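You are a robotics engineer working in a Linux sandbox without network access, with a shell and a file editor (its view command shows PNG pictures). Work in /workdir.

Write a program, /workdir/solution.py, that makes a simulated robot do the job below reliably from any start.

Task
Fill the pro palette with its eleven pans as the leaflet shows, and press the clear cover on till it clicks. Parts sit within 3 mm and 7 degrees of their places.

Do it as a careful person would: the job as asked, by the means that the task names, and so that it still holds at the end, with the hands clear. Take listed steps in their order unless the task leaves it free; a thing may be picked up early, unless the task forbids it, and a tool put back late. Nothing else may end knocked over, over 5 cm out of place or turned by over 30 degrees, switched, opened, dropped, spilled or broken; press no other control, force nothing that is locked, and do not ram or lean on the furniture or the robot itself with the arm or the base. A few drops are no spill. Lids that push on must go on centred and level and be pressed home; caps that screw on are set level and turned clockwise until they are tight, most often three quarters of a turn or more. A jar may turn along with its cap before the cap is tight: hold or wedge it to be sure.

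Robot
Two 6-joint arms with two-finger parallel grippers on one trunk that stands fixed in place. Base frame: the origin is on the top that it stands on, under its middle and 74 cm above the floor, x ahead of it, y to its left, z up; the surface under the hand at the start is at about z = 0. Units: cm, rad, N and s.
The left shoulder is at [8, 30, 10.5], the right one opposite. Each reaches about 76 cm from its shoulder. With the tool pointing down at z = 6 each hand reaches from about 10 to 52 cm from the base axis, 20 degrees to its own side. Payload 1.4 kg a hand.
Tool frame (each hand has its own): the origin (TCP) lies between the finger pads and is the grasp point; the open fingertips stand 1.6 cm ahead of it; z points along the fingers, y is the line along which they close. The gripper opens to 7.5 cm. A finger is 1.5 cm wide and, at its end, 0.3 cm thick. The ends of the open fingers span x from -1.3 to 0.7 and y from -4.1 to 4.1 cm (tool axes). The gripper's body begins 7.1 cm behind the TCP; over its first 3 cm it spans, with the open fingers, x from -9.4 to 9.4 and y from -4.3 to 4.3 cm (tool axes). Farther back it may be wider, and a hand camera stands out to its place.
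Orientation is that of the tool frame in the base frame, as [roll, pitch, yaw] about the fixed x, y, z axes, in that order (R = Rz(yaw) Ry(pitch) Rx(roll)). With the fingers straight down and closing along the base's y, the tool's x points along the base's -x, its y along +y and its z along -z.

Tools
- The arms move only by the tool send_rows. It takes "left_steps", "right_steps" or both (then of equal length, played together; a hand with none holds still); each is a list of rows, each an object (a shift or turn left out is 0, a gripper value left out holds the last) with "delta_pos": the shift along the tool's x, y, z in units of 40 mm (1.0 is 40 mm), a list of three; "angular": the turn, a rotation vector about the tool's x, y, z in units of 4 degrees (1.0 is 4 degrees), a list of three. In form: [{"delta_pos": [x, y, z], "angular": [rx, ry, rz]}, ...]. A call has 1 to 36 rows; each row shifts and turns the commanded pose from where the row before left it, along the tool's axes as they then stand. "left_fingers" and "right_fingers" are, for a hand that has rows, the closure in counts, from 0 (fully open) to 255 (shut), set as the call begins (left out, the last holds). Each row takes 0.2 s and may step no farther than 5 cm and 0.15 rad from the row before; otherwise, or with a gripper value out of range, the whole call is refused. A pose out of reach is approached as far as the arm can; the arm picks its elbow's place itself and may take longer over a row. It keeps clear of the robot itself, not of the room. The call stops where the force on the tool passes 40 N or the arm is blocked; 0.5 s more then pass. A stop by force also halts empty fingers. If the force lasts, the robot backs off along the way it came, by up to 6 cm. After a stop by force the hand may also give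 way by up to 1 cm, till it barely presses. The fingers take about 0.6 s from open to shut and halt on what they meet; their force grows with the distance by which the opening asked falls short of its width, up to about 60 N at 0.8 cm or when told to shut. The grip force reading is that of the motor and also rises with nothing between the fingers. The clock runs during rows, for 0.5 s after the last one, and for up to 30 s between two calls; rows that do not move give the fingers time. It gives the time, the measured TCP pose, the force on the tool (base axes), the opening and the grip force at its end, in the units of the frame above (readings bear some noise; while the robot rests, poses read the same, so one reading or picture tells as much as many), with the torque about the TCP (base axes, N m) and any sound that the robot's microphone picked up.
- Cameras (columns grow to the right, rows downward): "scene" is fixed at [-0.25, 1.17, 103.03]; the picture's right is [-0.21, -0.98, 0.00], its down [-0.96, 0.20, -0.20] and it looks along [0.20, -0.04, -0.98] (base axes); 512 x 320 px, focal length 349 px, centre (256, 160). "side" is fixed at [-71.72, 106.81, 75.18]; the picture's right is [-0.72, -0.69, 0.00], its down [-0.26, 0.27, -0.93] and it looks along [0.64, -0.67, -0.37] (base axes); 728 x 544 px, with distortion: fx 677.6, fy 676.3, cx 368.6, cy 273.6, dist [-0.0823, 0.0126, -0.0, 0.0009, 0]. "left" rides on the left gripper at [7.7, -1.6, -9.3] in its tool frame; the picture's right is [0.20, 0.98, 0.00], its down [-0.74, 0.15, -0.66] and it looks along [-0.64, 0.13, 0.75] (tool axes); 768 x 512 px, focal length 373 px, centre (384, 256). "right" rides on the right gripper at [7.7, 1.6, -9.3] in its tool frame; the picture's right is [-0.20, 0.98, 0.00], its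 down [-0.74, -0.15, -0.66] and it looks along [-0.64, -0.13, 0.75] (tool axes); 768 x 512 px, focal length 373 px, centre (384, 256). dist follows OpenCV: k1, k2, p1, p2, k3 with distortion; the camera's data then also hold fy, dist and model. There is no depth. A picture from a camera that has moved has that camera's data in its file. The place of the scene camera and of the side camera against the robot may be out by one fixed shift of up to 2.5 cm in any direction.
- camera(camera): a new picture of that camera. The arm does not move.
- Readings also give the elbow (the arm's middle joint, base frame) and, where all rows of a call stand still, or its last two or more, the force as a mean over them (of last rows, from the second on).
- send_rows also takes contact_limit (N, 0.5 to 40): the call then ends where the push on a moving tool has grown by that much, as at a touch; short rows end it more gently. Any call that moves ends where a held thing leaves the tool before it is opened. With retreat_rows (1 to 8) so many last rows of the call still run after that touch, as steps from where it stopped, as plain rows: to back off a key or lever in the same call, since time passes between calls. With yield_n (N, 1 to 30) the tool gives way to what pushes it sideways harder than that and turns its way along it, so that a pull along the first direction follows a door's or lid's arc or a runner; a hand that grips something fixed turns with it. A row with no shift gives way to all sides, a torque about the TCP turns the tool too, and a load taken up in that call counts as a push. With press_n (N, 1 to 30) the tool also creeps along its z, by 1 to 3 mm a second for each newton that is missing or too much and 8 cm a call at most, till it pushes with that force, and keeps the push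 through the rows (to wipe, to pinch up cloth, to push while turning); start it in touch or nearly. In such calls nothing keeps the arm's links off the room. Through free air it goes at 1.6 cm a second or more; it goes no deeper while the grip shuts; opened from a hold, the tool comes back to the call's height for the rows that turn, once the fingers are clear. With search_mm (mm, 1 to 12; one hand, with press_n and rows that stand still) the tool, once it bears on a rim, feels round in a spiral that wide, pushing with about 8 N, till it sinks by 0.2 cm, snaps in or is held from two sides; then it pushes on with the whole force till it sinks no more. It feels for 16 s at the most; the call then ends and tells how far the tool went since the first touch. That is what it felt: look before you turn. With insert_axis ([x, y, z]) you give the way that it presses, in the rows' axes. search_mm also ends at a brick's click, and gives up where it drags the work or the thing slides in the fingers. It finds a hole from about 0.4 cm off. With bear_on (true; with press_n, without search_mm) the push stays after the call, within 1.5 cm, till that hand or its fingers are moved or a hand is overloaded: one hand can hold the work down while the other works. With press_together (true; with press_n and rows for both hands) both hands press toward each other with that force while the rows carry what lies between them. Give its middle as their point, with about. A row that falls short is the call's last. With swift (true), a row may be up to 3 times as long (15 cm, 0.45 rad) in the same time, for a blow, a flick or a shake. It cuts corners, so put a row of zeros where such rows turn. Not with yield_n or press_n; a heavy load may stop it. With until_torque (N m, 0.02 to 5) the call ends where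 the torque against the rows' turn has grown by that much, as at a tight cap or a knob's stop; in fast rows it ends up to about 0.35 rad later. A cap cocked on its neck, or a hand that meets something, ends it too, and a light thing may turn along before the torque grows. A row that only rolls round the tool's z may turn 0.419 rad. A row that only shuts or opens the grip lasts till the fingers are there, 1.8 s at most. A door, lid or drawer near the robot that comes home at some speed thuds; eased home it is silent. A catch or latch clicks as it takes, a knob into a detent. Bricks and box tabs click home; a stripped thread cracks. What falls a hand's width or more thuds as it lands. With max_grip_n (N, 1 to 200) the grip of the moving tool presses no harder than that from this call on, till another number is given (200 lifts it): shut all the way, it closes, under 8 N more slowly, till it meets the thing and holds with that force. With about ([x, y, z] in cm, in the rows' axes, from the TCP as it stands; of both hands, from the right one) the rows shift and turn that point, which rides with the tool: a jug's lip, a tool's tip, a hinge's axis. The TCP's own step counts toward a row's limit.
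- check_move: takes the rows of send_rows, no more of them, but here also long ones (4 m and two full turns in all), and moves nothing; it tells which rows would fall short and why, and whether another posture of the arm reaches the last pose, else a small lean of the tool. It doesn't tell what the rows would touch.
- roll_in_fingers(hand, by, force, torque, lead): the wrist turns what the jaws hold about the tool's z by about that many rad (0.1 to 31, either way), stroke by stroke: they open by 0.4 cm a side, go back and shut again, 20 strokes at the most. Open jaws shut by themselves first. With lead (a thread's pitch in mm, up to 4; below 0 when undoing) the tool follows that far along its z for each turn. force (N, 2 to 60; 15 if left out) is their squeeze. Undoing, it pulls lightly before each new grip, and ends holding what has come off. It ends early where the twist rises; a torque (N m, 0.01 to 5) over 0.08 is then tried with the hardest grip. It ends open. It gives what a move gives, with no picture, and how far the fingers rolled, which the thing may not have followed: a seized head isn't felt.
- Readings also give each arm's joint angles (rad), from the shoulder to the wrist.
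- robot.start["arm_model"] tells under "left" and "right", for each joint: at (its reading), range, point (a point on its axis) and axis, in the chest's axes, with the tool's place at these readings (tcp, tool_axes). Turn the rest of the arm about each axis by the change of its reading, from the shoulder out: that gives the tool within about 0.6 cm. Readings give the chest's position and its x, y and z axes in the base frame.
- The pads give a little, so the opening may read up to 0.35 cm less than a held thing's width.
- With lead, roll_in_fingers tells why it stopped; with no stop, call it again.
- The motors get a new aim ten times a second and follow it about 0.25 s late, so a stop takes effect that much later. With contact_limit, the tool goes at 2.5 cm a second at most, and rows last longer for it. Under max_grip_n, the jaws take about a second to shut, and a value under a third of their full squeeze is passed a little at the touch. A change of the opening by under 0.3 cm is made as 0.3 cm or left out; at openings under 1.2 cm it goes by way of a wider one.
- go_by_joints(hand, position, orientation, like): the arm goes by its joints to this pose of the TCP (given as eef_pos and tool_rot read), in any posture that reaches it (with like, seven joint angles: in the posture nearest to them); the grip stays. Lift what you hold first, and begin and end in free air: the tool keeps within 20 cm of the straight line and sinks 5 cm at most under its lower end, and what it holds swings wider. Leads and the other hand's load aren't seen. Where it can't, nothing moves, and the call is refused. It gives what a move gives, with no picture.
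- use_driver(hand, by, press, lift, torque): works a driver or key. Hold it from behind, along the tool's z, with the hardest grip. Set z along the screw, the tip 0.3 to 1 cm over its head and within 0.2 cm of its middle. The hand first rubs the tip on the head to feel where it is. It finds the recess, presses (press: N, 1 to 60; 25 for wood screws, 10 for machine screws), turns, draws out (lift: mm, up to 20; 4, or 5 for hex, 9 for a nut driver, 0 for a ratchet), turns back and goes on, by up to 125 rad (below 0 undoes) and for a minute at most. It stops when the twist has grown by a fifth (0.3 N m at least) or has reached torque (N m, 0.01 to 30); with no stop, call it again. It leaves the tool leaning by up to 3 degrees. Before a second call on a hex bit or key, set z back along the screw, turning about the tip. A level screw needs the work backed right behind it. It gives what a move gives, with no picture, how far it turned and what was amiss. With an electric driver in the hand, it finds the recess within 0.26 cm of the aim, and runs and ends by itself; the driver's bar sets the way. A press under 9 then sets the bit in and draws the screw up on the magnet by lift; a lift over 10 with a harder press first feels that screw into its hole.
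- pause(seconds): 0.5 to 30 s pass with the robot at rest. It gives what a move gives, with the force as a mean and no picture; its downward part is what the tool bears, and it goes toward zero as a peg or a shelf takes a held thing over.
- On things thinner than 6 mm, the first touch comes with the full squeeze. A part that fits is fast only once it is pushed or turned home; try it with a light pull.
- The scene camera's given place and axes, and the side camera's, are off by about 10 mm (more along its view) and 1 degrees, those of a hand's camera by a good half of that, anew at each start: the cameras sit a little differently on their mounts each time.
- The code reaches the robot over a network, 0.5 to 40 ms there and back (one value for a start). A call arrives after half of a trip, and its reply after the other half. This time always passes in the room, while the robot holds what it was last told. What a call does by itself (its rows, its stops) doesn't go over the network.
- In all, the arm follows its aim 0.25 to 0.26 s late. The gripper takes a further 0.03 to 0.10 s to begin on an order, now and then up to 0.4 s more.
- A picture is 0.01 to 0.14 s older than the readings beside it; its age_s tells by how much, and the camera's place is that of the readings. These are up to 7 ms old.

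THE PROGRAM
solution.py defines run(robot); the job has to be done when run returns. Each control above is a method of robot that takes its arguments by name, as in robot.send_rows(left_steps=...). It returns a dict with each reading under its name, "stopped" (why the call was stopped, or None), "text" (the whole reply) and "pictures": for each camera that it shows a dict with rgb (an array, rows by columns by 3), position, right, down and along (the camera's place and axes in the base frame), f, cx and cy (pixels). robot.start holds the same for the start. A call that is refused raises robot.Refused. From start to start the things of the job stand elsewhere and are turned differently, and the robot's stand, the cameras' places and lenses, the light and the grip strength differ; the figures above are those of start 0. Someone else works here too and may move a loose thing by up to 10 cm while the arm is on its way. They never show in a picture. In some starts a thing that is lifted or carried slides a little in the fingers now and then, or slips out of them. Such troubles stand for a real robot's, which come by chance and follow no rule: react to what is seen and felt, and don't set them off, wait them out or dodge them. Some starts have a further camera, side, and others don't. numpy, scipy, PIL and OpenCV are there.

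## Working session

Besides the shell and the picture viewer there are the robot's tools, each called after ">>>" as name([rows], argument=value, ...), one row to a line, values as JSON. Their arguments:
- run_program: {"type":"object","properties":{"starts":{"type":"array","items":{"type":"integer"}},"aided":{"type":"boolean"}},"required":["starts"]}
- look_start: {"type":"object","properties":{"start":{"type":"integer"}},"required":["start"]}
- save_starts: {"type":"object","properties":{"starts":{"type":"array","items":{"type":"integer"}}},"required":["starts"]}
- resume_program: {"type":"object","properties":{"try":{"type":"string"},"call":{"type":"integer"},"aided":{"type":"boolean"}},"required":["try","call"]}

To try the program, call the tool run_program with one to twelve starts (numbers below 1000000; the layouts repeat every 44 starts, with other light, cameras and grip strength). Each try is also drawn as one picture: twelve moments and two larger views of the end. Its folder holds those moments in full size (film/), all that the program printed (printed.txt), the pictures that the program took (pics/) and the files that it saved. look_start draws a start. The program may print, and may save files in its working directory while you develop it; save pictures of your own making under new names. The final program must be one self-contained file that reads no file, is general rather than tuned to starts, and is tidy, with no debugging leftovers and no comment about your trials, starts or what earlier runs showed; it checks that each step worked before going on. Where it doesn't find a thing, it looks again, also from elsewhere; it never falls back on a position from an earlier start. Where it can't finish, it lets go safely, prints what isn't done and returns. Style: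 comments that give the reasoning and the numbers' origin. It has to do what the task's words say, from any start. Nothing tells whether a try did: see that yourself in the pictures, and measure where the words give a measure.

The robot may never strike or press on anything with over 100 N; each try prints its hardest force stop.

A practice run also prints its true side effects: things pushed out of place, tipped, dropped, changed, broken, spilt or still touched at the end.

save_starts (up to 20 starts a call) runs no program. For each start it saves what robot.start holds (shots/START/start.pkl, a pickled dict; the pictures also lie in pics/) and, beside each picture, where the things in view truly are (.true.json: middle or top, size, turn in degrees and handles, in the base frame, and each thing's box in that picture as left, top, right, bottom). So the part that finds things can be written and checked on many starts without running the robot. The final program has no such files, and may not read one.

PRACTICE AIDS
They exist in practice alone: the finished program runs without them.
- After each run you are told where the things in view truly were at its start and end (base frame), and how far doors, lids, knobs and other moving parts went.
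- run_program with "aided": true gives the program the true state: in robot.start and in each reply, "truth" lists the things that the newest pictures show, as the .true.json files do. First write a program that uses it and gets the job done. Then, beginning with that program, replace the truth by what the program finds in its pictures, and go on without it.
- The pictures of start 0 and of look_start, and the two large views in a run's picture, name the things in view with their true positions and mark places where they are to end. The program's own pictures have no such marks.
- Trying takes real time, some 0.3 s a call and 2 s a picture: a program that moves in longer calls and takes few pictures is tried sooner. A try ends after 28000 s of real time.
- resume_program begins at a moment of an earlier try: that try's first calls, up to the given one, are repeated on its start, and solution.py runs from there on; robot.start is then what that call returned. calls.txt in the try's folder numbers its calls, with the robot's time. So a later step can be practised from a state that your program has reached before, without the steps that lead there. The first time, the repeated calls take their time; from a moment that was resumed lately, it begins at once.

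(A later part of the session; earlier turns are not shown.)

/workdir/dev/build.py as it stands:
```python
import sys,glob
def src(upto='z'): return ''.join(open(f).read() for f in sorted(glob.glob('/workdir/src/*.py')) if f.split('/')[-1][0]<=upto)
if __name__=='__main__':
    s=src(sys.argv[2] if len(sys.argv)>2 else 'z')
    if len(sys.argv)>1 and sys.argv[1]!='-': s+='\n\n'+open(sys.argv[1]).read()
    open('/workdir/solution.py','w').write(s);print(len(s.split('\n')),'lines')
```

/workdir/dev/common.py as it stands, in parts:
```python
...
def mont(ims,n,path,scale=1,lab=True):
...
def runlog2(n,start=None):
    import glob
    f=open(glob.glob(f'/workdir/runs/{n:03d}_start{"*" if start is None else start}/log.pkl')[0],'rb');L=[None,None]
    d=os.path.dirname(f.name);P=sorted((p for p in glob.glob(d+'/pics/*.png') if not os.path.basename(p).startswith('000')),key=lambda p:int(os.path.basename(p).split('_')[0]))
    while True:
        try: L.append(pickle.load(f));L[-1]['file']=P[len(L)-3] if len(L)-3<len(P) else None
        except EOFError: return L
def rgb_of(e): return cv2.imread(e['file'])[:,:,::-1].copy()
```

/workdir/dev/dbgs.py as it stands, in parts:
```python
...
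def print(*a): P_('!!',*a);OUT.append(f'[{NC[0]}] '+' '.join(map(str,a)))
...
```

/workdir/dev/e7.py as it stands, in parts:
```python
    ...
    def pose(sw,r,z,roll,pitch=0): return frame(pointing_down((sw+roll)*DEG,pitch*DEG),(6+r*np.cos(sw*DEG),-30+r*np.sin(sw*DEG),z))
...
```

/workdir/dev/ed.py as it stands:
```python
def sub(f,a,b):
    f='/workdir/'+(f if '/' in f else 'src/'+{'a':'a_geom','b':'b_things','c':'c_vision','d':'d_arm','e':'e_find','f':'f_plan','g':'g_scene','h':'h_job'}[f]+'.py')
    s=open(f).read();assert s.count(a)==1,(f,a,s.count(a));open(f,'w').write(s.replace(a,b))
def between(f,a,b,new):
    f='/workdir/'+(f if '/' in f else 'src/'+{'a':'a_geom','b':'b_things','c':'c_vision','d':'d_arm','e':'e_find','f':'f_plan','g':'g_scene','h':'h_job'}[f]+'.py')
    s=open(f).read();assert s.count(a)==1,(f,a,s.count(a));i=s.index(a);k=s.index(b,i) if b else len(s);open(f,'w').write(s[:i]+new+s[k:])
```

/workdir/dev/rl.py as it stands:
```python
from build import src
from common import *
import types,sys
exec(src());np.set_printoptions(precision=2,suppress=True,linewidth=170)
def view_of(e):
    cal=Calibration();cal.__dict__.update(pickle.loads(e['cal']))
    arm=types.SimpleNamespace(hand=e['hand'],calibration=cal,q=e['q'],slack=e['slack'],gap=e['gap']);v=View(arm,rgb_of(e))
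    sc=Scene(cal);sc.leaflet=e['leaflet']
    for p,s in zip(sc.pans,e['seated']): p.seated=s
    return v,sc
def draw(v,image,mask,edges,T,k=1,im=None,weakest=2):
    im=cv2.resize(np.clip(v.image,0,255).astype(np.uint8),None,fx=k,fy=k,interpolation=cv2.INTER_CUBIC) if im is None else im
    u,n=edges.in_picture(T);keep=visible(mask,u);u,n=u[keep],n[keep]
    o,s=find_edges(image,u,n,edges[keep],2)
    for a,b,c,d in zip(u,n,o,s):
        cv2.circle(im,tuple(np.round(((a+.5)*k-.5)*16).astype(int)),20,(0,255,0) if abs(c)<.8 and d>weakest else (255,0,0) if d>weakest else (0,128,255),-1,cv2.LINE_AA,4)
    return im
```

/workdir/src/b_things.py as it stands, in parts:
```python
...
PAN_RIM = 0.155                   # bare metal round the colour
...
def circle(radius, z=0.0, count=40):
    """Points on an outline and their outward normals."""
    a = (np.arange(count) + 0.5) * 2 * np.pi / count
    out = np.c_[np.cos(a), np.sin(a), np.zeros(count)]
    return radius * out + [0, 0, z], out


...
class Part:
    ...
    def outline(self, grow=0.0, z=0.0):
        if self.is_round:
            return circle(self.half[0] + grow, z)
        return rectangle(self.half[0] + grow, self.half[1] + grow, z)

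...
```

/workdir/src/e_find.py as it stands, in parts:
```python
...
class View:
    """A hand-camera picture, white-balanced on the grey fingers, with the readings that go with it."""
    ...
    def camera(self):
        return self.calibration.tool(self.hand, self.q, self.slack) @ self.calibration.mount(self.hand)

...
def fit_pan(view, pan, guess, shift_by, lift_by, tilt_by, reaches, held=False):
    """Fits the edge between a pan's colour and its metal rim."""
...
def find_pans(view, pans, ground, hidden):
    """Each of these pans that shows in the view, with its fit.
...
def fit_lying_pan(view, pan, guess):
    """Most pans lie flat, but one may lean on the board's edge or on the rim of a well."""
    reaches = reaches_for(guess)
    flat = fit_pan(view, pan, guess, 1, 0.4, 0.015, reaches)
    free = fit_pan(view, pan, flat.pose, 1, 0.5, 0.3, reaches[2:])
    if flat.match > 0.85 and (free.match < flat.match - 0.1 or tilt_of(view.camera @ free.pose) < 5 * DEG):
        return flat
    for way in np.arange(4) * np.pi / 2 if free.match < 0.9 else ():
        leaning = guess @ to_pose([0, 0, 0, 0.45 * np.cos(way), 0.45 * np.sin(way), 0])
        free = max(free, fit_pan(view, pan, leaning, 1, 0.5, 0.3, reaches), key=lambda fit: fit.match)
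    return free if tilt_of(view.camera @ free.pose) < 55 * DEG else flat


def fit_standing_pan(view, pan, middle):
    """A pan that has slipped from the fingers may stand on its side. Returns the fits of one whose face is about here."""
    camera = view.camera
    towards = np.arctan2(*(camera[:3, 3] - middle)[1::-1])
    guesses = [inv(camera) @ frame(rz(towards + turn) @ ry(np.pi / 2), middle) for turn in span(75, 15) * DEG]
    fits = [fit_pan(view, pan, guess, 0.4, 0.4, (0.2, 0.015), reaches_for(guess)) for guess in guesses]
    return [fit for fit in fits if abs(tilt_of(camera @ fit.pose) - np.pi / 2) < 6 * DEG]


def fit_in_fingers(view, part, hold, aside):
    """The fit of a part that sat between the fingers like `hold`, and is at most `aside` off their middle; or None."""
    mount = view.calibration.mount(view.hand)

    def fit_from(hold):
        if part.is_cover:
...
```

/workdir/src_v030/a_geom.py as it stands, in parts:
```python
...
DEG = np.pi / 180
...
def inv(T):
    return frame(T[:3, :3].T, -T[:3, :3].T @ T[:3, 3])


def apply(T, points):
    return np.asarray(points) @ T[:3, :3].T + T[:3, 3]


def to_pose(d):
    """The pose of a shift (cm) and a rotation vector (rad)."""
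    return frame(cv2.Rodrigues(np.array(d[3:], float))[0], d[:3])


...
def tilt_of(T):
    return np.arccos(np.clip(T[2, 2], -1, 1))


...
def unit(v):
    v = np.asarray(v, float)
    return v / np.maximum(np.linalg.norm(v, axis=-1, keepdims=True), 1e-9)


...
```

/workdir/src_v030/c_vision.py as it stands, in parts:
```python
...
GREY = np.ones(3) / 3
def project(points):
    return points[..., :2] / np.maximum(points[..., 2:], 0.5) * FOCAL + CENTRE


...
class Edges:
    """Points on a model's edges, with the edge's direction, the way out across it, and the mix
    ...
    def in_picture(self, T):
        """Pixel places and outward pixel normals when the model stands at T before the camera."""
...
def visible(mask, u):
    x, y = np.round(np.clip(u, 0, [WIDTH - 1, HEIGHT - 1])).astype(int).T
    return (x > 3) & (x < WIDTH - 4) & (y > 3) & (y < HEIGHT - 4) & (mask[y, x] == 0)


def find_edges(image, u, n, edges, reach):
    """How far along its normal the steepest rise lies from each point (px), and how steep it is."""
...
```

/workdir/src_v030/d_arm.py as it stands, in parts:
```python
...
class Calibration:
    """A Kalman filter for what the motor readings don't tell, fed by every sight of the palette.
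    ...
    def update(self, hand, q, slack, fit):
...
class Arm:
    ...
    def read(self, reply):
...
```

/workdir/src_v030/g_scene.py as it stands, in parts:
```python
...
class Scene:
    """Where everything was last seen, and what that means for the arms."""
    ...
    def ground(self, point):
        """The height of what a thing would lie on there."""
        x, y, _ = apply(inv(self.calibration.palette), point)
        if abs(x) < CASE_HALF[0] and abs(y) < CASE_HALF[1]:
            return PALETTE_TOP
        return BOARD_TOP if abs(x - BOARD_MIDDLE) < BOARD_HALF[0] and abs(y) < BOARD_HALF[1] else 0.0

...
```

```bash
cd /workdir/dev; cat > t57.py <<'E'
from rl import *
n,s=sys.argv[1].split(':');L=runlog2(int(n),s);ims=[];name=sys.argv[3]
for i in map(int,sys.argv[2].split(',')):
    e=L[i];v,sc=view_of(e);pan=next(p for p in sc.pans if p.name.startswith(name))
    f=find_pans(v,[pan],sc.ground,sc.hidden).get(pan);t=e['truth'].get(pan.name)
    if f is None: print(i,'none');continue
    T=v.camera@f.pose;print(i,f.match,T[:3,3],T[:3,2],round(tilt_of(T)/DEG),'true',t['centre'],t['tilt'],'angle to ray',np.arccos(-unit(f.pose[:3,3])@f.pose[:3,2])/DEG)
    k=5;im=cv2.resize(np.clip(v.image,0,255).astype(np.uint8),None,fx=k,fy=k,interpolation=cv2.INTER_CUBIC)
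    for P,c in ((pan.outline(-PAN_RIM)[0],(0,255,0)),(pan.outline(0,-1.4)[0],(255,0,0))):
        for a in project(apply(f.pose,P)): cv2.circle(im,tuple(np.round(((a+.5)*k-.5)*16).astype(int)),16,c,-1,cv2.LINE_AA,4)
    c=(project(f.pose[:3,3])*k).astype(int);ims.append(im[max(c[1]-260,0):c[1]+200,max(c[0]-230,0):c[0]+230])
mont(ims,3,'a.png',1)
E
python t57.py 32:185 55,56,57,58,59,60,61,62,63 purple
```

```text
55 1.0 [15.25 23.3   1.71] [0.18 0.03 0.98] 10 true [15.3, 23.1, 1.3] 32 angle to ray 16.200952794943337
56 1.0 [15.1  23.43  1.83] [0.01 0.53 0.85] 32 true [15.3, 23.1, 1.3] 32 angle to ray 39.772578948070745
57 1.0 [15.15 23.42  1.81] [-0.17  0.32  0.93] 22 true [15.3, 23.1, 1.3] 32 angle to ray 8.776105904756283
58 1.0 [15.21 23.39  1.86] [-0.41 -0.15  0.9 ] 26 true [15.3, 23.1, 1.3] 32 angle to ray 23.607870735362823
59 1.0 [15.35 23.52  1.79] [0.   0.53 0.85] 32 true [15.3, 23.1, 1.3] 32 angle to ray 58.44332279868338
60 1.0 [15.07 23.36  1.83] [-0.08  0.44  0.89] 27 true [15.3, 23.1, 1.3] 32 angle to ray 4.906454671079335
61 1.0 [15.29 23.27  1.74] [ 0.16 -0.24  0.96] 17 true [15.3, 23.1, 1.3] 32 angle to ray 23.45881067123647
62 1.0 [15.18 23.29  1.77] [-0.04 -0.4   0.92] 24 true [15.3, 23.1, 1.3] 32 angle to ray 27.72691640191048
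63 1.0 [15.17 23.29  1.84] [-0.02 -0.41  0.91] 24 true [15.3, 23.1, 1.3] 32 angle to ray 28.011199841726675
```

View /workdir/dev/a.png

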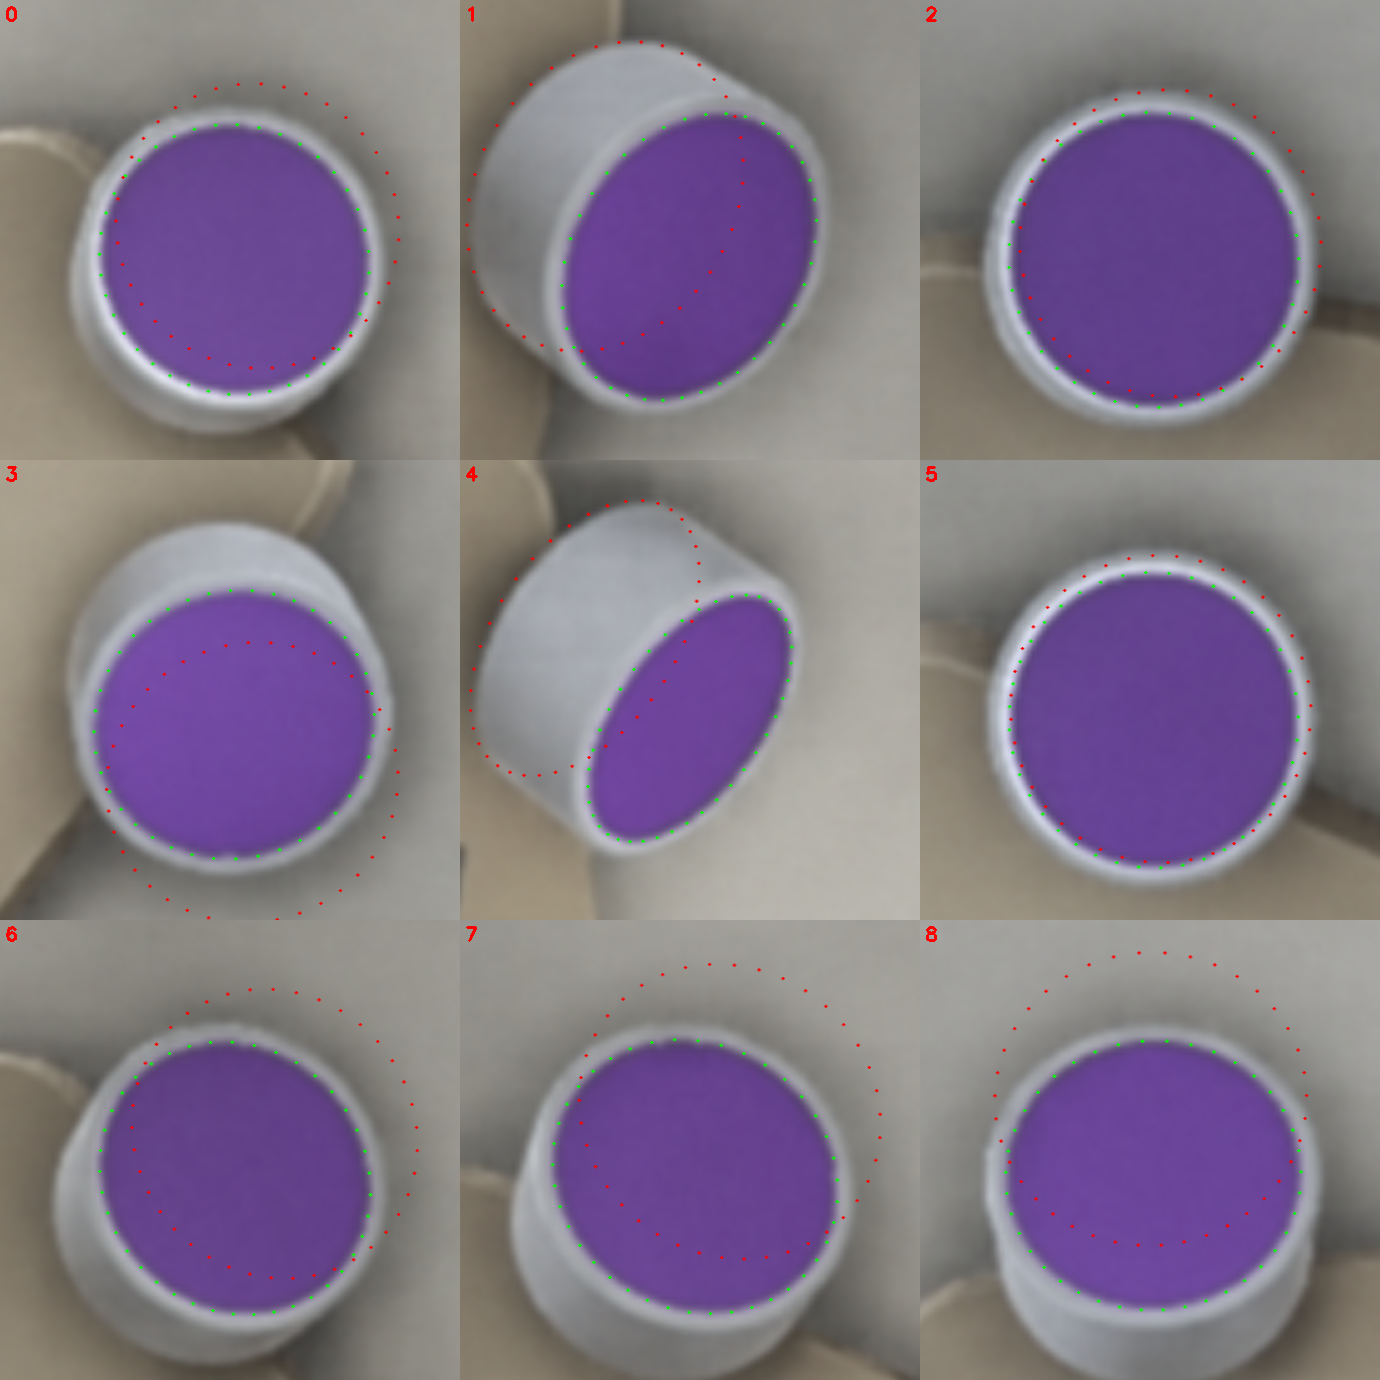

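```bash
cd /workdir/dev; cp -r ../src ../src_v032; cat > e17.py <<'E'
from ed import *
sub('e','''        free = max(free, fit_pan(view, pan, leaning, 1, 0.5, 0.3, reaches), key=lambda fit: fit.match)
    return free if tilt_of(view.camera @ free.pose) < 55 * DEG else flat
''','''        free = max(free, fit_pan(view, pan, leaning, 1, 0.5, 0.3, reaches), key=lambda fit: fit.match)
    fits = [free]
    if pan.is_round and free.match > 0.8:  # an ellipse is the picture of two circles, half a turn about the ray apart
        twin = to_pose(np.r_[0, 0, 0, np.pi * unit(free.pose[:3, 3])]) @ free.pose
        fits.append(fit_pan(view, pan, twin, 1, 0.5, 0.3, reaches[2:]))
    fits = [fit for fit in fits if tilt_of(view.camera @ fit.pose) < 55 * DEG and fit.match > free.match - 0.1]
    return max(fits, key=lambda fit: wall_shows(view, pan, fit.pose), default=flat)


def wall_shows(view, pan, pose):
    """How much of the wall that would face the camera ends in an edge, be that to a lighter or a darker ground."""
    points, out = pan.outline(0, -pan.height)
    facing = ((inv(pose)[:3, 3] - points) * out).sum(1) > 0
    u, n = Edges(points, out, GREY).in_picture(pose)
    rises = [find_edges(view.image, u, n, Edges(points, out, sign * GREY), 1.5)[1] for sign in (1, -1)]
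    shown = facing & visible(view.mask, u)
    return np.clip(np.max(rises, 0)[shown] / (view.light / 60), 0, 1).sum() / max(shown.sum(), 1)
''')
E
python e17.py; python t57.py 32:185 55,56,57,58,59,60,61,62,63 purple
cat > t58.py <<'E'
from common import *
import glob,sys,types
from multiprocessing import Pool
def mod(d):
    g={};exec(''.join(open(f).read() for f in sorted(glob.glob(f'/workdir/{d}/*.py'))),g);return types.SimpleNamespace(**g)
M=[mod(d) for d in sys.argv[2:]]
def one(d):
    n,s=os.path.basename(d).split('_start');L=runlog2(int(n),s);out=[]
    for e in L[2:]:
        if 'cal' not in e or e['held']: continue
        names=[k for k,t in e['truth'].items() if k.endswith(' pan') and t['tilt']>4 and ('shadow' in k or 'face' in k) and t['centre'][2]<2]
        if not names: continue
        r={k:[] for k in names}
        for m in M:
            cal=m.Calibration();cal.__dict__.update(pickle.loads(e['cal']))
            if cal.palette_guess is None: break
            v=m.View(types.SimpleNamespace(hand=e['hand'],calibration=cal,q=e['q'],slack=e['slack'],gap=e['gap']),rgb_of(e));sc=m.Scene(cal);sc.leaflet=e['leaflet']
            for p,f in m.find_pans(v,[p for p in sc.pans if p.name in names],sc.ground,sc.hidden).items():
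                T=v.camera@f.pose;r[p.name].append([m.tilt_of(T)/m.DEG-e['truth'][p.name]['tilt'],np.linalg.norm(f.pose[:3,3]),*T[:2,2]])
        out+=[(s,k[:4],x) for k,x in r.items() if len(x)==len(M)]
    return out
if __name__=='__main__':
    np.set_printoptions(precision=2,suppress=True,linewidth=170)
    with Pool(2) as p: R=sum(p.map(one,sorted(sum([glob.glob(f'/workdir/runs/{k}_*') for k in sys.argv[1].split(',')],[]))),[])
    for key in sorted({r[:2] for r in R}):
        X=np.array([r[2] for r in R if r[:2]==key]);med=np.median(X[:,-1,2:],0);bad=np.linalg.norm(X[:,:,2:]-med,axis=2)>.2;near=X[:,0,1]<22
        print(key,len(X),'bad',bad.sum(0),'near',near.sum(),bad[near].sum(0),'normal',med,'tilt err',np.median(X[:,-1,0]).round(1))
E
python t58.py 030,032 src_v032 src
```

```text
55 1.0 [15.24 23.34  1.69] [0.01 0.53 0.85] 32 true [15.3, 23.1, 1.3] 32 angle to ray 15.945572849915113
56 1.0 [15.1  23.43  1.83] [0.01 0.53 0.85] 32 true [15.3, 23.1, 1.3] 32 angle to ray 39.772578948070745
57 1.0 [15.16 23.44  1.8 ] [0.02 0.54 0.84] 33 true [15.3, 23.1, 1.3] 32 angle to ray 8.518100763035187
58 1.0 [15.24 23.46  1.88] [0.01 0.53 0.85] 32 true [15.3, 23.1, 1.3] 32 angle to ray 23.761431287442715
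59 1.0 [15.35 23.52  1.79] [0.   0.53 0.85] 32 true [15.3, 23.1, 1.3] 32 angle to ray 58.44332279868338
60 1.0 [15.07 23.36  1.83] [-0.08  0.44  0.89] 27 true [15.3, 23.1, 1.3] 32 angle to ray 4.906454671079335
61 1.0 [15.28 23.34  1.75] [0.   0.53 0.85] 32 true [15.3, 23.1, 1.3] 32 angle to ray 23.492954641214716
62 1.0 [15.19 23.37  1.81] [0.01 0.53 0.85] 32 true [15.3, 23.1, 1.3] 32 angle to ray 28.28444668014984
63 1.0 [15.17 23.37  1.86] [0.   0.53 0.85] 32 true [15.3, 23.1, 1.3] 32 angle to ray 28.317136577395658
('168', 'face') 5 bad [0 0] near 2 [0 0] normal [-0.19 -0.01] tilt err -0.9
('169', 'purp') 10 bad [0 0] near 7 [0 0] normal [-0.49 -0.  ] tilt err -0.7
('171', 'gree') 6 bad [0 0] near 3 [0 0] normal [-0.45  0.  ] tilt err 0.2
('172', 'yell') 9 bad [0 0] near 4 [0 0] normal [0.02 0.45] tilt err -0.2
('174', 'yell') 5 bad [0 0] near 1 [0 0] normal [0.41 0.01] tilt err 1.1
('178', 'face') 4 bad [1 1] near 3 [0 0] normal [ 0.28 -0.02] tilt err 2.6
('179', 'purp') 5 bad [0 0] near 3 [0 0] normal [0.01 0.42] tilt err 0.0
('185', 'purp') 11 bad [7 0] near 10 [7 0] normal [0.01 0.53] tilt err -0.0
('188', 'blue') 10 bad [0 0] near 7 [0 0] normal [0.01 0.32] tilt err -1.0
('191', 'purp') 5 bad [0 0] near 4 [0 0] normal [0.08 0.56] tilt err -0.3
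('191', 'yell') 12 bad [0 0] near 8 [0 0] normal [-0.35  0.  ] tilt err -0.3
```

```bash
cd /workdir/dev && python build.py dbg.py
```

```text
2126 lines
```

>>> run_program(starts=[192,193,194,195,196,197,198,199,200,201,202,203], aided=true)

```text
start 192: the program ran to its end; ended at 766 s after 426 calls; force stops 0; side effects: none; picture: runs/033_start192/film.png
truly, at the start (base frame, cm): face powder pan middle [41.4, 6.5, 1.5], turned -90.0 degrees; contour pan middle [25.5, 12.7, 1.5], turned 148.0 degrees; highlighter pan middle [39.9, -11.6, 1.5], turned -169.0 degrees; red lip pan middle [40.0, 16.5, 1.5], turned 156.0 degrees; pink lip pan middle [36.6, -17.4, 1.5], turned -81.0 degrees; orange lip pan middle [47.4, 17.0, 1.1], turned -61.0 degrees; teal shadow pan middle [40.0, 21.9, 0.7], turned 120.0 degrees; purple shadow pan middle [17.3, 20.6, 0.7], turned 86.0 degrees; green shadow pan middle [10.4, 10.2, 0.7], turned -174.0 degrees; blue shadow pan middle [34.7, 2.9, 1.5], turned -17.0 degrees; yellow shadow pan middle [30.4, 25.0, 0.7], turned 26.0 degrees; palette cover middle [34.2, -34.6, 2.5], turned -38.0 degrees; beige work board middle [31.6, -10.5, 0.7], turned -90.0 degrees; palette leaflet middle [59.1, -13.0, 13.3], turned -90.0 degrees; pro palette middle [26.6, -10.5, 1.8], turned -90.0 degrees
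truly, at the end (base frame, cm): face powder pan middle [29.6, -4.2, 2.9], turned -165.0 degrees; contour pan middle [30.7, -10.7, 2.9], turned -90.0 degrees; highlighter pan middle [30.7, -16.8, 2.9], turned -90.0 degrees; red lip pan middle [26.6, -9.5, 2.9], turned -180.0 degrees; pink lip pan middle [26.6, -13.8, 2.9], turned -90.0 degrees; orange lip pan middle [26.6, -18.1, 2.9], turned 0.0 degrees; teal shadow pan middle [22.4, -2.8, 2.9], turned 75.0 degrees; purple shadow pan middle [22.4, -6.7, 2.9], turned 41.0 degrees; green shadow pan middle [22.4, -10.5, 2.9], turned 171.0 degrees; blue shadow pan middle [22.3, -14.3, 2.9], turned -17.0 degrees; yellow shadow pan middle [22.4, -18.1, 2.9], turned -94.0 degrees; palette cover middle [26.6, -10.5, 3.9], turned -90.0 degrees; pro palette middle [26.6, -10.5, 1.8], turned -90.0 degrees; beige work board middle [31.6, -10.5, 0.7], turned -90.0 degrees; palette leaflet middle [59.1, -13.0, 13.3], turned -90.0 degrees
[426] The palette is filled and its cover has clicked on.
[426] cpu 41 pictures 112

start 193: the program ran to its end; ended at 552 s after 326 calls; force stops 0; side effects: none; picture: runs/033_start193/film.png
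truly, at the start (base frame, cm): face powder pan middle [38.3, 14.0, 0.7], turned -119.0 degrees; contour pan middle [41.4, -14.2, 1.5], turned -134.0 degrees; highlighter pan middle [39.1, -24.2, 1.5], turned 19.0 degrees; red lip pan middle [40.5, 0.1, 1.5], turned 42.0 degrees; pink lip pan middle [24.4, -42.4, 1.5], turned -50.0 degrees; orange lip pan middle [9.7, 11.4, 0.7], turned 112.0 degrees; teal shadow pan middle [38.1, -6.3, 1.5], turned -136.0 degrees; purple shadow pan middle [13.2, -4.3, 0.7], turned 1.0 degrees; green shadow pan middle [43.6, -31.5, 1.5], turned 29.0 degrees; blue shadow pan middle [20.6, 3.9, 1.5], turned -60.0 degrees; yellow shadow pan middle [23.5, 12.5, 0.7], turned 120.0 degrees; palette cover middle [36.4, -46.5, 2.5], turned 94.0 degrees; beige work board middle [31.6, -20.5, 0.7], turned -90.0 degrees; pro palette middle [26.6, -20.5, 1.8], turned -90.0 degrees; palette leaflet middle [58.9, -21.7, 13.3], turned -93.0 degrees
truly, at the end (base frame, cm): face powder pan middle [29.6, -14.2, 2.9], turned -179.0 degrees; contour pan middle [30.7, -20.7, 2.9], turned -90.0 degrees; highlighter pan middle [30.6, -26.8, 2.9], turned 90.0 degrees; red lip pan middle [26.6, -19.5, 2.9], turned 0.0 degrees; pink lip pan middle [26.6, -23.8, 2.9], turned 0.0 degrees; orange lip pan middle [26.6, -28.1, 2.9], turned 90.0 degrees; teal shadow pan middle [22.3, -12.9, 2.9], turned -136.0 degrees; purple shadow pan middle [22.4, -16.8, 2.9], turned -45.0 degrees; green shadow pan middle [22.4, -20.5, 2.9], turned 119.0 degrees; blue shadow pan middle [22.4, -24.3, 2.9], turned -120.0 degrees; yellow shadow pan middle [22.4, -28.1, 2.9], turned 135.0 degrees; palette cover middle [26.6, -20.5, 3.9], turned 90.0 degrees; pro palette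 middle [26.6, -20.5, 1.8], turned -90.0 degrees; beige work board middle [31.6, -20.5, 0.7], turned -90.0 degrees; palette leaflet middle [58.9, -21.7, 13.3], turned -93.0 degrees
[326] The palette is filled and its cover has clicked on.
[326] cpu 33 pictures 88

start 194: the program ran to its end; ended at 650 s after 350 calls; force stops 0; side effects: none; picture: runs/033_start194/film.png
truly, at the start (base frame, cm): face powder pan middle [41.4, -3.5, 1.5], turned -90.0 degrees; contour pan middle [55.0, 8.2, 0.7], turned 71.0 degrees; highlighter pan middle [36.7, -21.6, 1.5], turned 73.0 degrees; red lip pan middle [31.3, 15.5, 0.7], turned -101.0 degrees; pink lip pan middle [16.7, -28.9, 1.2], turned 118.0 degrees; orange lip pan middle [37.5, 15.9, 0.7], turned -64.0 degrees; teal shadow pan middle [16.5, 0.5, 1.1], turned 0.0 degrees; purple shadow pan middle [10.9, 2.2, 0.7], turned 159.0 degrees; green shadow pan middle [29.1, 3.0, 1.5], turned -100.0 degrees; blue shadow pan middle [22.6, 1.8, 1.5], turned -176.0 degrees; yellow shadow pan middle [34.3, 5.2, 1.5], turned -42.0 degrees; palette cover middle [32.8, -48.4, 2.5], turned 75.0 degrees; beige work board middle [31.6, -20.5, 0.7], turned -90.0 degrees; pro palette middle [26.6, -20.5, 1.8], turned -90.0 degrees; palette leaflet middle [58.9, -20.4, 13.3], turned -87.0 degrees; pressing tile middle [39.1, 30.8, -32.6], turned -90.0 degrees
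truly, at the end (base frame, cm): face powder pan middle [29.6, -14.2, 2.9], turned -134.0 degrees; contour pan middle [30.6, -20.7, 2.9], turned -90.0 degrees; highlighter pan middle [30.7, -26.9, 2.9], turned 90.0 degrees; red lip pan middle [26.6, -19.5, 2.9], turned 90.0 degrees; pink lip pan middle [26.6, -23.7, 2.9], turned -90.0 degrees; orange lip pan middle [26.5, -28.1, 2.9], turned -180.0 degrees; teal shadow pan middle [22.4, -12.9, 2.9], turned -44.0 degrees; purple shadow pan middle [22.3, -16.7, 2.9], turned 114.0 degrees; green shadow pan middle [22.4, -20.5, 2.9], turned -144.0 degrees; blue shadow pan middle [22.4, -24.3, 2.9], turned -176.0 degrees; yellow shadow pan middle [22.3, -28.1, 2.9], turned -27.0 degrees; palette cover middle [26.6, -20.5, 3.9], turned 90.0 degrees; pro palette middle [26.6, -20.5, 1.8], turned -90.0 degrees; beige work board middle [31.6, -20.5, 0.7], turned -90.0 degrees; palette leaflet middle [58.9, -20.4, 13.3], turned -87.0 degrees
[350] The palette is filled and its cover has clicked on.
[350] cpu 39 pictures 93

start 195: the program ran to its end; ended at 922 s after 540 calls; force stops 0; side effects: none; picture: runs/033_start195/film.png
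truly, at the start (base frame, cm): face powder pan middle [41.7, 10.2, 1.5], turned -93.0 degrees; contour pan middle [43.2, -21.5, 1.5], turned 44.0 degrees; highlighter pan middle [41.4, -11.7, 1.5], turned -90.0 degrees; red lip pan middle [39.1, 2.8, 1.5], turned 122.0 degrees; pink lip pan middle [36.2, -18.8, 1.5], turned -4.0 degrees; orange lip pan middle [11.4, 5.4, 0.7], turned 170.0 degrees; teal shadow pan middle [32.4, 8.6, 1.5], turned -89.0 degrees; purple shadow pan middle [32.4, 26.7, 0.7], turned -49.0 degrees; green shadow pan middle [40.2, -5.0, 1.5], turned 151.0 degrees; blue shadow pan middle [52.5, 18.9, 0.7], turned 12.0 degrees; yellow shadow pan middle [18.0, 23.9, 0.7], turned -111.0 degrees; palette cover middle [24.3, -33.0, 2.5], turned -157.0 degrees; beige work board middle [31.6, -10.5, 0.7], turned -90.0 degrees; pro palette middle [26.6, -10.5, 1.8], turned -90.0 degrees; palette leaflet middle [57.6, -8.0, 13.3], turned -91.0 degrees; press bed middle [39.6, 19.3, -28.9], turned -90.0 degrees
truly, at the end (base frame, cm): face powder pan middle [29.5, -4.2, 2.9], turned -168.0 degrees; contour pan middle [30.6, -10.7, 2.9], turned 90.0 degrees; highlighter pan middle [30.7, -16.9, 2.9], turned -90.0 degrees; red lip pan middle [26.6, -9.5, 2.9], turned 90.0 degrees; pink lip pan middle [26.6, -13.8, 2.9], turned 0.0 degrees; orange lip pan middle [26.6, -18.0, 2.9], turned 90.0 degrees; teal shadow pan middle [22.4, -2.9, 2.9], turned -105.0 degrees; purple shadow pan middle [22.4, -6.6, 2.9], turned -97.0 degrees; green shadow pan middle [22.4, -10.4, 2.9], turned -149.0 degrees; blue shadow pan middle [22.4, -14.3, 2.9], turned -155.0 degrees; yellow shadow pan middle [22.4, -18.1, 2.9], turned 99.0 degrees; palette cover middle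 [26.6, -10.5, 3.9], turned -90.0 degrees; pro palette middle [26.6, -10.5, 1.8], turned -90.0 degrees; beige work board middle [31.6, -10.5, 0.7], turned -90.0 degrees; palette leaflet middle [57.6, -8.0, 13.3], turned -91.0 degrees
[540] The palette is filled and its cover has clicked on.
[540] cpu 50 pictures 138

start 196: the program ran to its end; ended at 560 s after 318 calls; force stops 0; side effects: none; picture: runs/033_start196/film.png
truly, at the start (base frame, cm): face powder pan middle [41.5, 1.9, 1.5], turned 151.0 degrees; contour pan middle [32.3, -2.5, 1.5], turned 144.0 degrees; highlighter pan middle [37.0, -21.6, 1.5], turned 0.0 degrees; red lip pan middle [34.1, 8.1, 1.3], turned 35.0 degrees; pink lip pan middle [44.2, -35.7, 1.5], turned -122.0 degrees; orange lip pan middle [51.8, 3.3, 0.7], turned 114.0 degrees; teal shadow pan middle [36.0, 18.8, 0.7], turned 154.0 degrees; purple shadow pan middle [27.2, 11.6, 0.7], turned 53.0 degrees; green shadow pan middle [20.2, -4.4, 1.5], turned 145.0 degrees; blue shadow pan middle [13.8, 14.9, 0.7], turned 106.0 degrees; yellow shadow pan middle [42.6, -16.9, 1.5], turned -7.0 degrees; palette cover middle [25.8, -44.9, 2.5], turned 134.0 degrees; beige work board middle [31.6, -20.5, 0.7], turned -90.0 degrees; pro palette middle [26.6, -20.5, 1.8], turned -90.0 degrees; palette leaflet middle [59.2, -24.7, 13.3], turned -91.0 degrees
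truly, at the end (base frame, cm): face powder pan middle [29.6, -14.3, 2.9], turned -104.0 degrees; contour pan middle [30.7, -20.8, 2.9], turned 90.0 degrees; highlighter pan middle [30.7, -27.0, 2.9], turned 90.0 degrees; red lip pan middle [26.6, -19.6, 2.9], turned 0.0 degrees; pink lip pan middle [26.6, -23.8, 2.9], turned -90.0 degrees; orange lip pan middle [26.6, -28.1, 2.9], turned 0.0 degrees; teal shadow pan middle [22.5, -12.9, 2.9], turned 110.0 degrees; purple shadow pan middle [22.4, -16.7, 2.9], turned 68.0 degrees; green shadow pan middle [22.4, -20.5, 2.9], turned 99.0 degrees; blue shadow pan middle [22.4, -24.3, 2.9], turned 121.0 degrees; yellow shadow pan middle [22.3, -28.1, 2.9], turned -37.0 degrees; palette cover middle [26.6, -20.5, 3.9], turned 90.0 degrees; pro palette middle [26.6, -20.5, 1.8], turned -90.0 degrees; beige work board middle [31.6, -20.5, 0.7], turned -90.0 degrees; palette leaflet middle [59.2, -24.7, 13.3], turned -91.0 degrees
[318] The palette is filled and its cover has clicked on.
[318] cpu 33 pictures 87

start 197: the program ran to its end; ended at 627 s after 344 calls; force stops 0; side effects: none; picture: runs/033_start197/film.png
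truly, at the start (base frame, cm): face powder pan middle [37.2, 18.5, 0.7], turned -174.0 degrees; contour pan middle [13.1, 10.3, 0.7], turned -103.0 degrees; highlighter pan middle [37.6, -23.5, 1.5], turned -35.0 degrees; red lip pan middle [41.7, -7.4, 1.5], turned 18.0 degrees; pink lip pan middle [27.0, -1.6, 1.5], turned -13.0 degrees; orange lip pan middle [21.2, -3.2, 1.5], turned 180.0 degrees; teal shadow pan middle [44.3, -20.2, 1.5], turned 65.0 degrees; purple shadow pan middle [13.8, -1.0, 0.7], turned 62.0 degrees; green shadow pan middle [28.1, 14.3, 0.7], turned -17.0 degrees; blue shadow pan middle [19.8, 16.4, 0.7], turned -113.0 degrees; yellow shadow pan middle [41.4, -0.7, 1.5], turned 30.0 degrees; palette cover middle [33.9, -43.7, 2.5], turned -47.0 degrees; beige work board middle [31.6, -20.5, 0.7], turned -90.0 degrees; pro palette middle [26.6, -20.5, 1.8], turned -90.0 degrees; palette leaflet middle [59.2, -17.4, 13.3], turned -87.0 degrees
truly, at the end (base frame, cm): face powder pan middle [29.6, -14.2, 2.9], turned 51.0 degrees; contour pan middle [30.7, -20.6, 2.9], turned -90.0 degrees; highlighter pan middle [30.7, -26.9, 2.9], turned -90.0 degrees; red lip pan middle [26.6, -19.5, 2.9], turned -90.0 degrees; pink lip pan middle [26.6, -23.8, 2.9], turned -90.0 degrees; orange lip pan middle [26.6, -28.1, 2.9], turned 90.0 degrees; teal shadow pan middle [22.3, -12.9, 2.9], turned 51.0 degrees; purple shadow pan middle [22.4, -16.6, 2.9], turned 8.0 degrees; green shadow pan middle [22.4, -20.5, 2.9], turned -167.0 degrees; blue shadow pan middle [22.4, -24.2, 2.9], turned 97.0 degrees; yellow shadow pan middle [22.3, -28.1, 2.9], turned -15.0 degrees; palette cover middle [26.6, -20.5, 3.9], turned -90.0 degrees; pro palette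 middle [26.6, -20.5, 1.8], turned -90.0 degrees; beige work board middle [31.6, -20.5, 0.7], turned -90.0 degrees; palette leaflet middle [59.2, -17.4, 13.3], turned -87.0 degrees
[344] The palette is filled and its cover has clicked on.
[344] cpu 39 pictures 100

start 198: the program ran to its end; ended at 637 s after 341 calls; force stops 0; side effects: none; picture: runs/033_start198/film.png
truly, at the start (base frame, cm): face powder pan middle [39.0, -1.8, 1.5], turned 73.0 degrees; contour pan middle [28.2, 5.3, 1.5], turned 148.0 degrees; highlighter pan middle [39.1, -13.7, 1.5], turned 141.0 degrees; red lip pan middle [37.5, 18.3, 1.2], turned 101.0 degrees; pink lip pan middle [37.9, 9.3, 1.5], turned -140.0 degrees; orange lip pan middle [42.4, 25.1, 0.7], turned 9.0 degrees; teal shadow pan middle [16.5, 10.4, 1.1], turned -33.0 degrees; purple shadow pan middle [23.6, 21.4, 0.7], turned 101.0 degrees; green shadow pan middle [29.5, 13.6, 1.5], turned 145.0 degrees; blue shadow pan middle [9.5, 11.8, 0.7], turned -22.0 degrees; yellow shadow pan middle [28.2, 23.6, 0.7], turned -95.0 degrees; palette cover middle [26.1, -38.7, 2.3], turned 166.0 degrees; beige work board middle [31.6, -10.5, 0.7], turned -90.0 degrees; pro palette middle [26.6, -10.5, 1.8], turned -90.0 degrees; palette leaflet middle [59.6, -11.5, 13.3], turned -88.0 degrees
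truly, at the end (base frame, cm): face powder pan middle [29.6, -4.2, 2.9], turned 73.0 degrees; contour pan middle [30.7, -10.7, 2.9], turned 90.0 degrees; highlighter pan middle [30.7, -16.9, 2.9], turned 90.0 degrees; red lip pan middle [26.6, -9.4, 2.9], turned 0.0 degrees; pink lip pan middle [26.6, -13.8, 2.9], turned 90.0 degrees; orange lip pan middle [26.6, -18.1, 2.9], turned 180.0 degrees; teal shadow pan middle [22.4, -2.9, 2.9], turned -46.0 degrees; purple shadow pan middle [22.5, -6.7, 2.9], turned 71.0 degrees; green shadow pan middle [22.5, -10.5, 2.9], turned 85.0 degrees; blue shadow pan middle [22.4, -14.3, 2.9], turned -22.0 degrees; yellow shadow pan middle [22.4, -18.0, 2.9], turned 160.0 degrees; palette cover middle [26.6, -10.5, 3.9], turned -90.0 degrees; pro palette middle [26.6, -10.5, 1.8], turned -90.0 degrees; beige work board middle [31.6, -10.5, 0.7], turned -90.0 degrees; palette leaflet middle [59.6, -11.5, 13.3], turned -88.0 degrees
[341] The palette is filled and its cover has clicked on.
[341] cpu 39 pictures 92

start 199: the program ran to its end; ended at 575 s after 319 calls; force stops 0; side effects: none; picture: runs/033_start199/film.png
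truly, at the start (base frame, cm): face powder pan middle [41.8, 11.9, 0.7], turned 97.0 degrees; contour pan middle [41.4, -13.0, 1.5], turned -90.0 degrees; highlighter pan middle [38.4, -23.2, 1.5], turned -160.0 degrees; red lip pan middle [17.9, 6.4, 1.5], turned -118.0 degrees; pink lip pan middle [41.4, -29.3, 1.5], turned -90.0 degrees; orange lip pan middle [56.9, 5.2, 0.7], turned 120.0 degrees; teal shadow pan middle [36.1, -3.2, 1.5], turned -108.0 degrees; purple shadow pan middle [18.3, 15.2, 0.7], turned -140.0 degrees; green shadow pan middle [35.9, 4.4, 1.5], turned 44.0 degrees; blue shadow pan middle [28.5, 17.1, 0.7], turned 61.0 degrees; yellow shadow pan middle [30.3, -6.2, 1.5], turned -51.0 degrees; palette cover middle [29.9, -45.6, 2.5], turned -95.0 degrees; beige work board middle [31.6, -20.5, 0.7], turned -90.0 degrees; pro palette middle [26.6, -20.5, 1.8], turned -90.0 degrees; palette leaflet middle [58.5, -21.4, 13.3], turned -91.0 degrees
truly, at the end (base frame, cm): face powder pan middle [29.5, -14.2, 2.9], turned 37.0 degrees; contour pan middle [30.7, -20.7, 2.9], turned -90.0 degrees; highlighter pan middle [30.7, -26.9, 2.9], turned -90.0 degrees; red lip pan middle [26.6, -19.5, 2.9], turned -180.0 degrees; pink lip pan middle [26.6, -23.8, 2.9], turned -90.0 degrees; orange lip pan middle [26.6, -28.1, 2.9], turned 90.0 degrees; teal shadow pan middle [22.4, -12.9, 2.9], turned -123.0 degrees; purple shadow pan middle [22.3, -16.7, 2.9], turned -62.0 degrees; green shadow pan middle [22.4, -20.5, 2.9], turned 29.0 degrees; blue shadow pan middle [22.3, -24.3, 2.9], turned -74.0 degrees; yellow shadow pan middle [22.3, -28.1, 2.9], turned -81.0 degrees; palette cover middle [26.6, -20.5, 3.9], turned -90.0 degrees; pro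 palette middle [26.6, -20.5, 1.8], turned -90.0 degrees; beige work board middle [31.6, -20.5, 0.7], turned -90.0 degrees; palette leaflet middle [58.5, -21.4, 13.3], turned -91.0 degrees
[319] The palette is filled and its cover has clicked on.
[319] cpu 35 pictures 88

start 200: the program ran to its end; ended at 530 s after 296 calls; force stops 0; side effects: none; picture: runs/033_start200/film.png
truly, at the start (base frame, cm): face powder pan middle [41.2, -6.7, 1.5], turned 94.0 degrees; contour pan middle [1.6, -14.5, 0.7], turned 29.0 degrees; highlighter pan middle [38.3, -16.6, 1.5], turned 44.0 degrees; red lip pan middle [22.2, 3.0, 1.5], turned 44.0 degrees; pink lip pan middle [38.2, -28.1, 1.5], turned -145.0 degrees; orange lip pan middle [29.2, -4.6, 1.5], turned 100.0 degrees; teal shadow pan middle [23.3, -3.9, 1.5], turned 119.0 degrees; purple shadow pan middle [29.6, 4.8, 1.5], turned -1.0 degrees; green shadow pan middle [42.6, 11.1, 0.7], turned -99.0 degrees; blue shadow pan middle [7.8, 3.9, 0.7], turned 117.0 degrees; yellow shadow pan middle [24.7, 13.2, 0.7], turned -7.0 degrees; palette cover middle [34.4, -41.1, 2.5], turned 160.0 degrees; beige work board middle [31.6, -20.5, 0.7], turned -90.0 degrees; pro palette middle [26.6, -20.5, 1.8], turned -90.0 degrees; palette leaflet middle [59.0, -17.3, 13.3], turned -89.0 degrees
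truly, at the end (base frame, cm): face powder pan middle [29.6, -14.2, 2.9], turned 95.0 degrees; contour pan middle [30.7, -20.7, 2.9], turned 90.0 degrees; highlighter pan middle [30.7, -26.9, 2.9], turned 90.0 degrees; red lip pan middle [26.6, -19.5, 2.9], turned -1.0 degrees; pink lip pan middle [26.6, -23.8, 2.9], turned -180.0 degrees; orange lip pan middle [26.6, -28.1, 2.9], turned 90.0 degrees; teal shadow pan middle [22.4, -12.9, 2.9], turned 104.0 degrees; purple shadow pan middle [22.4, -16.7, 2.9], turned -16.0 degrees; green shadow pan middle [22.4, -20.5, 2.9], turned 157.0 degrees; blue shadow pan middle [22.4, -24.3, 2.9], turned 117.0 degrees; yellow shadow pan middle [22.4, -28.1, 2.9], turned 23.0 degrees; palette cover middle [26.6, -20.5, 3.9], turned -90.0 degrees; pro palette middle [26.6, -20.5, 1.8], turned -90.0 degrees; beige work board middle [31.6, -20.5, 0.7], turned -90.0 degrees; palette leaflet middle [59.0, -17.3, 13.3], turned -89.0 degrees
[296] The palette is filled and its cover has clicked on.
[296] cpu 35 pictures 84

start 201: the program ran to its end; ended at 633 s after 357 calls; force stops 0; side effects: none; picture: runs/033_start201/film.png
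truly, at the start (base frame, cm): face powder pan middle [38.4, 16.1, 0.7], turned -22.0 degrees; contour pan middle [50.8, 10.4, 0.7], turned 48.0 degrees; highlighter pan middle [41.1, -23.7, 1.5], turned -94.0 degrees; red lip pan middle [26.8, 14.5, 0.7], turned -90.0 degrees; pink lip pan middle [44.4, -33.8, 1.5], turned 45.0 degrees; orange lip pan middle [19.0, 2.6, 1.5], turned 58.0 degrees; teal shadow pan middle [20.9, 13.6, 0.7], turned -114.0 degrees; purple shadow pan middle [37.8, -7.9, 1.5], turned 128.0 degrees; green shadow pan middle [44.6, -2.6, 1.5], turned 55.0 degrees; blue shadow pan middle [17.7, -3.7, 1.5], turned -107.0 degrees; yellow shadow pan middle [34.0, 4.9, 1.5], turned 135.0 degrees; palette cover middle [31.9, -47.1, 2.5], turned 107.0 degrees; beige work board middle [31.6, -20.5, 0.7], turned -90.0 degrees; pro palette middle [26.6, -20.5, 1.8], turned -90.0 degrees; palette leaflet middle [59.4, -21.0, 13.3], turned -87.0 degrees
truly, at the end (base frame, cm): face powder pan middle [29.6, -14.2, 2.9], turned -82.0 degrees; contour pan middle [30.7, -20.7, 2.9], turned -90.0 degrees; highlighter pan middle [30.7, -26.9, 2.9], turned -90.0 degrees; red lip pan middle [26.6, -19.5, 2.9], turned 90.0 degrees; pink lip pan middle [26.6, -23.7, 2.9], turned 90.0 degrees; orange lip pan middle [26.5, -28.1, 2.9], turned 0.0 degrees; teal shadow pan middle [22.4, -12.8, 2.9], turned -129.0 degrees; purple shadow pan middle [22.4, -16.7, 2.9], turned 127.0 degrees; green shadow pan middle [22.4, -20.4, 2.9], turned -82.0 degrees; blue shadow pan middle [22.4, -24.2, 2.9], turned -168.0 degrees; yellow shadow pan middle [22.3, -28.1, 2.9], turned 120.0 degrees; palette cover middle [26.6, -20.5, 3.9], turned 90.0 degrees; pro palette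 middle [26.6, -20.5, 1.8], turned -90.0 degrees; beige work board middle [31.6, -20.5, 0.7], turned -90.0 degrees; palette leaflet middle [59.4, -21.0, 13.3], turned -87.0 degrees
[257] Setback: the fingers didn't get down beside the teal shadow pan
[357] The palette is filled and its cover has clicked on.
[357] cpu 38 pictures 96

start 202: the program ran to its end; ended at 598 s after 332 calls; force stops 0; side effects: none; picture: runs/033_start202/film.png
truly, at the start (base frame, cm): face powder pan middle [10.3, 11.2, 1.1], turned -114.0 degrees; contour pan middle [33.4, 2.0, 1.5], turned -120.0 degrees; highlighter pan middle [32.5, -6.8, 1.5], turned 89.0 degrees; red lip pan middle [41.6, 18.7, 1.1], turned -180.0 degrees; pink lip pan middle [34.9, -13.4, 1.5], turned 100.0 degrees; orange lip pan middle [20.7, 23.3, 1.2], turned 121.0 degrees; teal shadow pan middle [37.1, 8.4, 1.5], turned -151.0 degrees; purple shadow pan middle [14.0, 22.1, 1.5], turned -56.0 degrees; green shadow pan middle [23.7, 29.8, 0.7], turned 77.0 degrees; blue shadow pan middle [28.5, 8.6, 1.5], turned 24.0 degrees; yellow shadow pan middle [36.1, 30.9, 0.7], turned -178.0 degrees; palette cover middle [29.5, -31.8, 2.5], turned 54.0 degrees; palette leaflet middle [53.5, -6.5, 13.3], turned -90.0 degrees; beige work board middle [26.6, -5.5, 0.7], turned -90.0 degrees; pro palette middle [21.6, -5.5, 1.8], turned -90.0 degrees
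truly, at the end (base frame, cm): face powder pan middle [24.6, 0.8, 2.9], turned -85.0 degrees; contour pan middle [25.8, -5.7, 2.9], turned -90.0 degrees; highlighter pan middle [25.7, -11.9, 2.9], turned 90.0 degrees; red lip pan middle [21.6, -4.5, 2.9], turned -180.0 degrees; pink lip pan middle [21.6, -8.8, 2.9], turned 180.0 degrees; orange lip pan middle [21.7, -13.1, 2.9], turned 0.0 degrees; teal shadow pan middle [17.4, 2.1, 2.9], turned -152.0 degrees; purple shadow pan middle [17.4, -1.7, 2.9], turned -100.0 degrees; green shadow pan middle [17.4, -5.5, 2.9], turned 1.0 degrees; blue shadow pan middle [17.4, -9.4, 2.9], turned 24.0 degrees; yellow shadow pan middle [17.4, -13.0, 2.9], turned 167.0 degrees; palette cover middle [21.6, -5.5, 3.9], turned 90.0 degrees; beige work board middle [26.6, -5.5, 0.7], turned -90.0 degrees; pro palette middle [21.6, -5.5, 1.8], turned -90.0 degrees; palette leaflet middle [53.5, -6.5, 13.3], turned -90.0 degrees
[332] The palette is filled and its cover has clicked on.
[332] cpu 38 pictures 91

start 203: the program ran to its end; ended at 521 s after 288 calls; force stops 0; side effects: none; picture: runs/033_start203/film.png
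truly, at the start (base frame, cm): face powder pan middle [6.1, 46.9, 0.7], turned -101.0 degrees; contour pan middle [41.4, 27.0, 1.5], turned -90.0 degrees; highlighter pan middle [41.4, 18.3, 1.5], turned -90.0 degrees; red lip pan middle [42.6, 45.3, 1.5], turned 167.0 degrees; pink lip pan middle [44.5, 5.2, 1.5], turned -2.0 degrees; orange lip pan middle [28.5, 56.0, 0.7], turned 147.0 degrees; teal shadow pan middle [20.8, 41.1, 1.5], turned 131.0 degrees; purple shadow pan middle [45.8, 55.0, 0.7], turned -43.0 degrees; green shadow pan middle [35.8, 55.5, 0.7], turned -136.0 degrees; blue shadow pan middle [29.2, 33.5, 1.5], turned -89.0 degrees; yellow shadow pan middle [50.7, 47.0, 0.7], turned 92.0 degrees; palette cover middle [25.0, -6.0, 2.5], turned -47.0 degrees
truly, at the end (base frame, cm): face powder pan middle [29.6, 25.9, 2.9], turned 140.0 degrees; contour pan middle [30.7, 19.3, 2.9], turned -90.0 degrees; highlighter pan middle [30.7, 13.1, 2.9], turned -90.0 degrees; red lip pan middle [26.6, 20.5, 2.9], turned -180.0 degrees; pink lip pan middle [26.6, 16.2, 2.9], turned -90.0 degrees; orange lip pan middle [26.6, 11.9, 2.9], turned 90.0 degrees; teal shadow pan middle [22.3, 27.1, 2.9], turned 104.0 degrees; purple shadow pan middle [22.4, 23.3, 2.9], turned 137.0 degrees; green shadow pan middle [22.4, 19.5, 2.9], turned 148.0 degrees; blue shadow pan middle [22.4, 15.7, 2.9], turned -150.0 degrees; yellow shadow pan middle [22.4, 11.9, 2.9], turned -88.0 degrees; palette cover middle [26.6, 19.5, 3.9], turned 90.0 degrees; pro palette middle [26.6, 19.5, 1.8], turned -90.0 degrees; beige work board middle [31.6, 19.5, 0.7], turned -90.0 degrees; palette leaflet middle [58.6, 17.4, 13.3], turned -89.0 degrees
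[288] The palette is filled and its cover has clicked on.
[288] cpu 27 pictures 80
```

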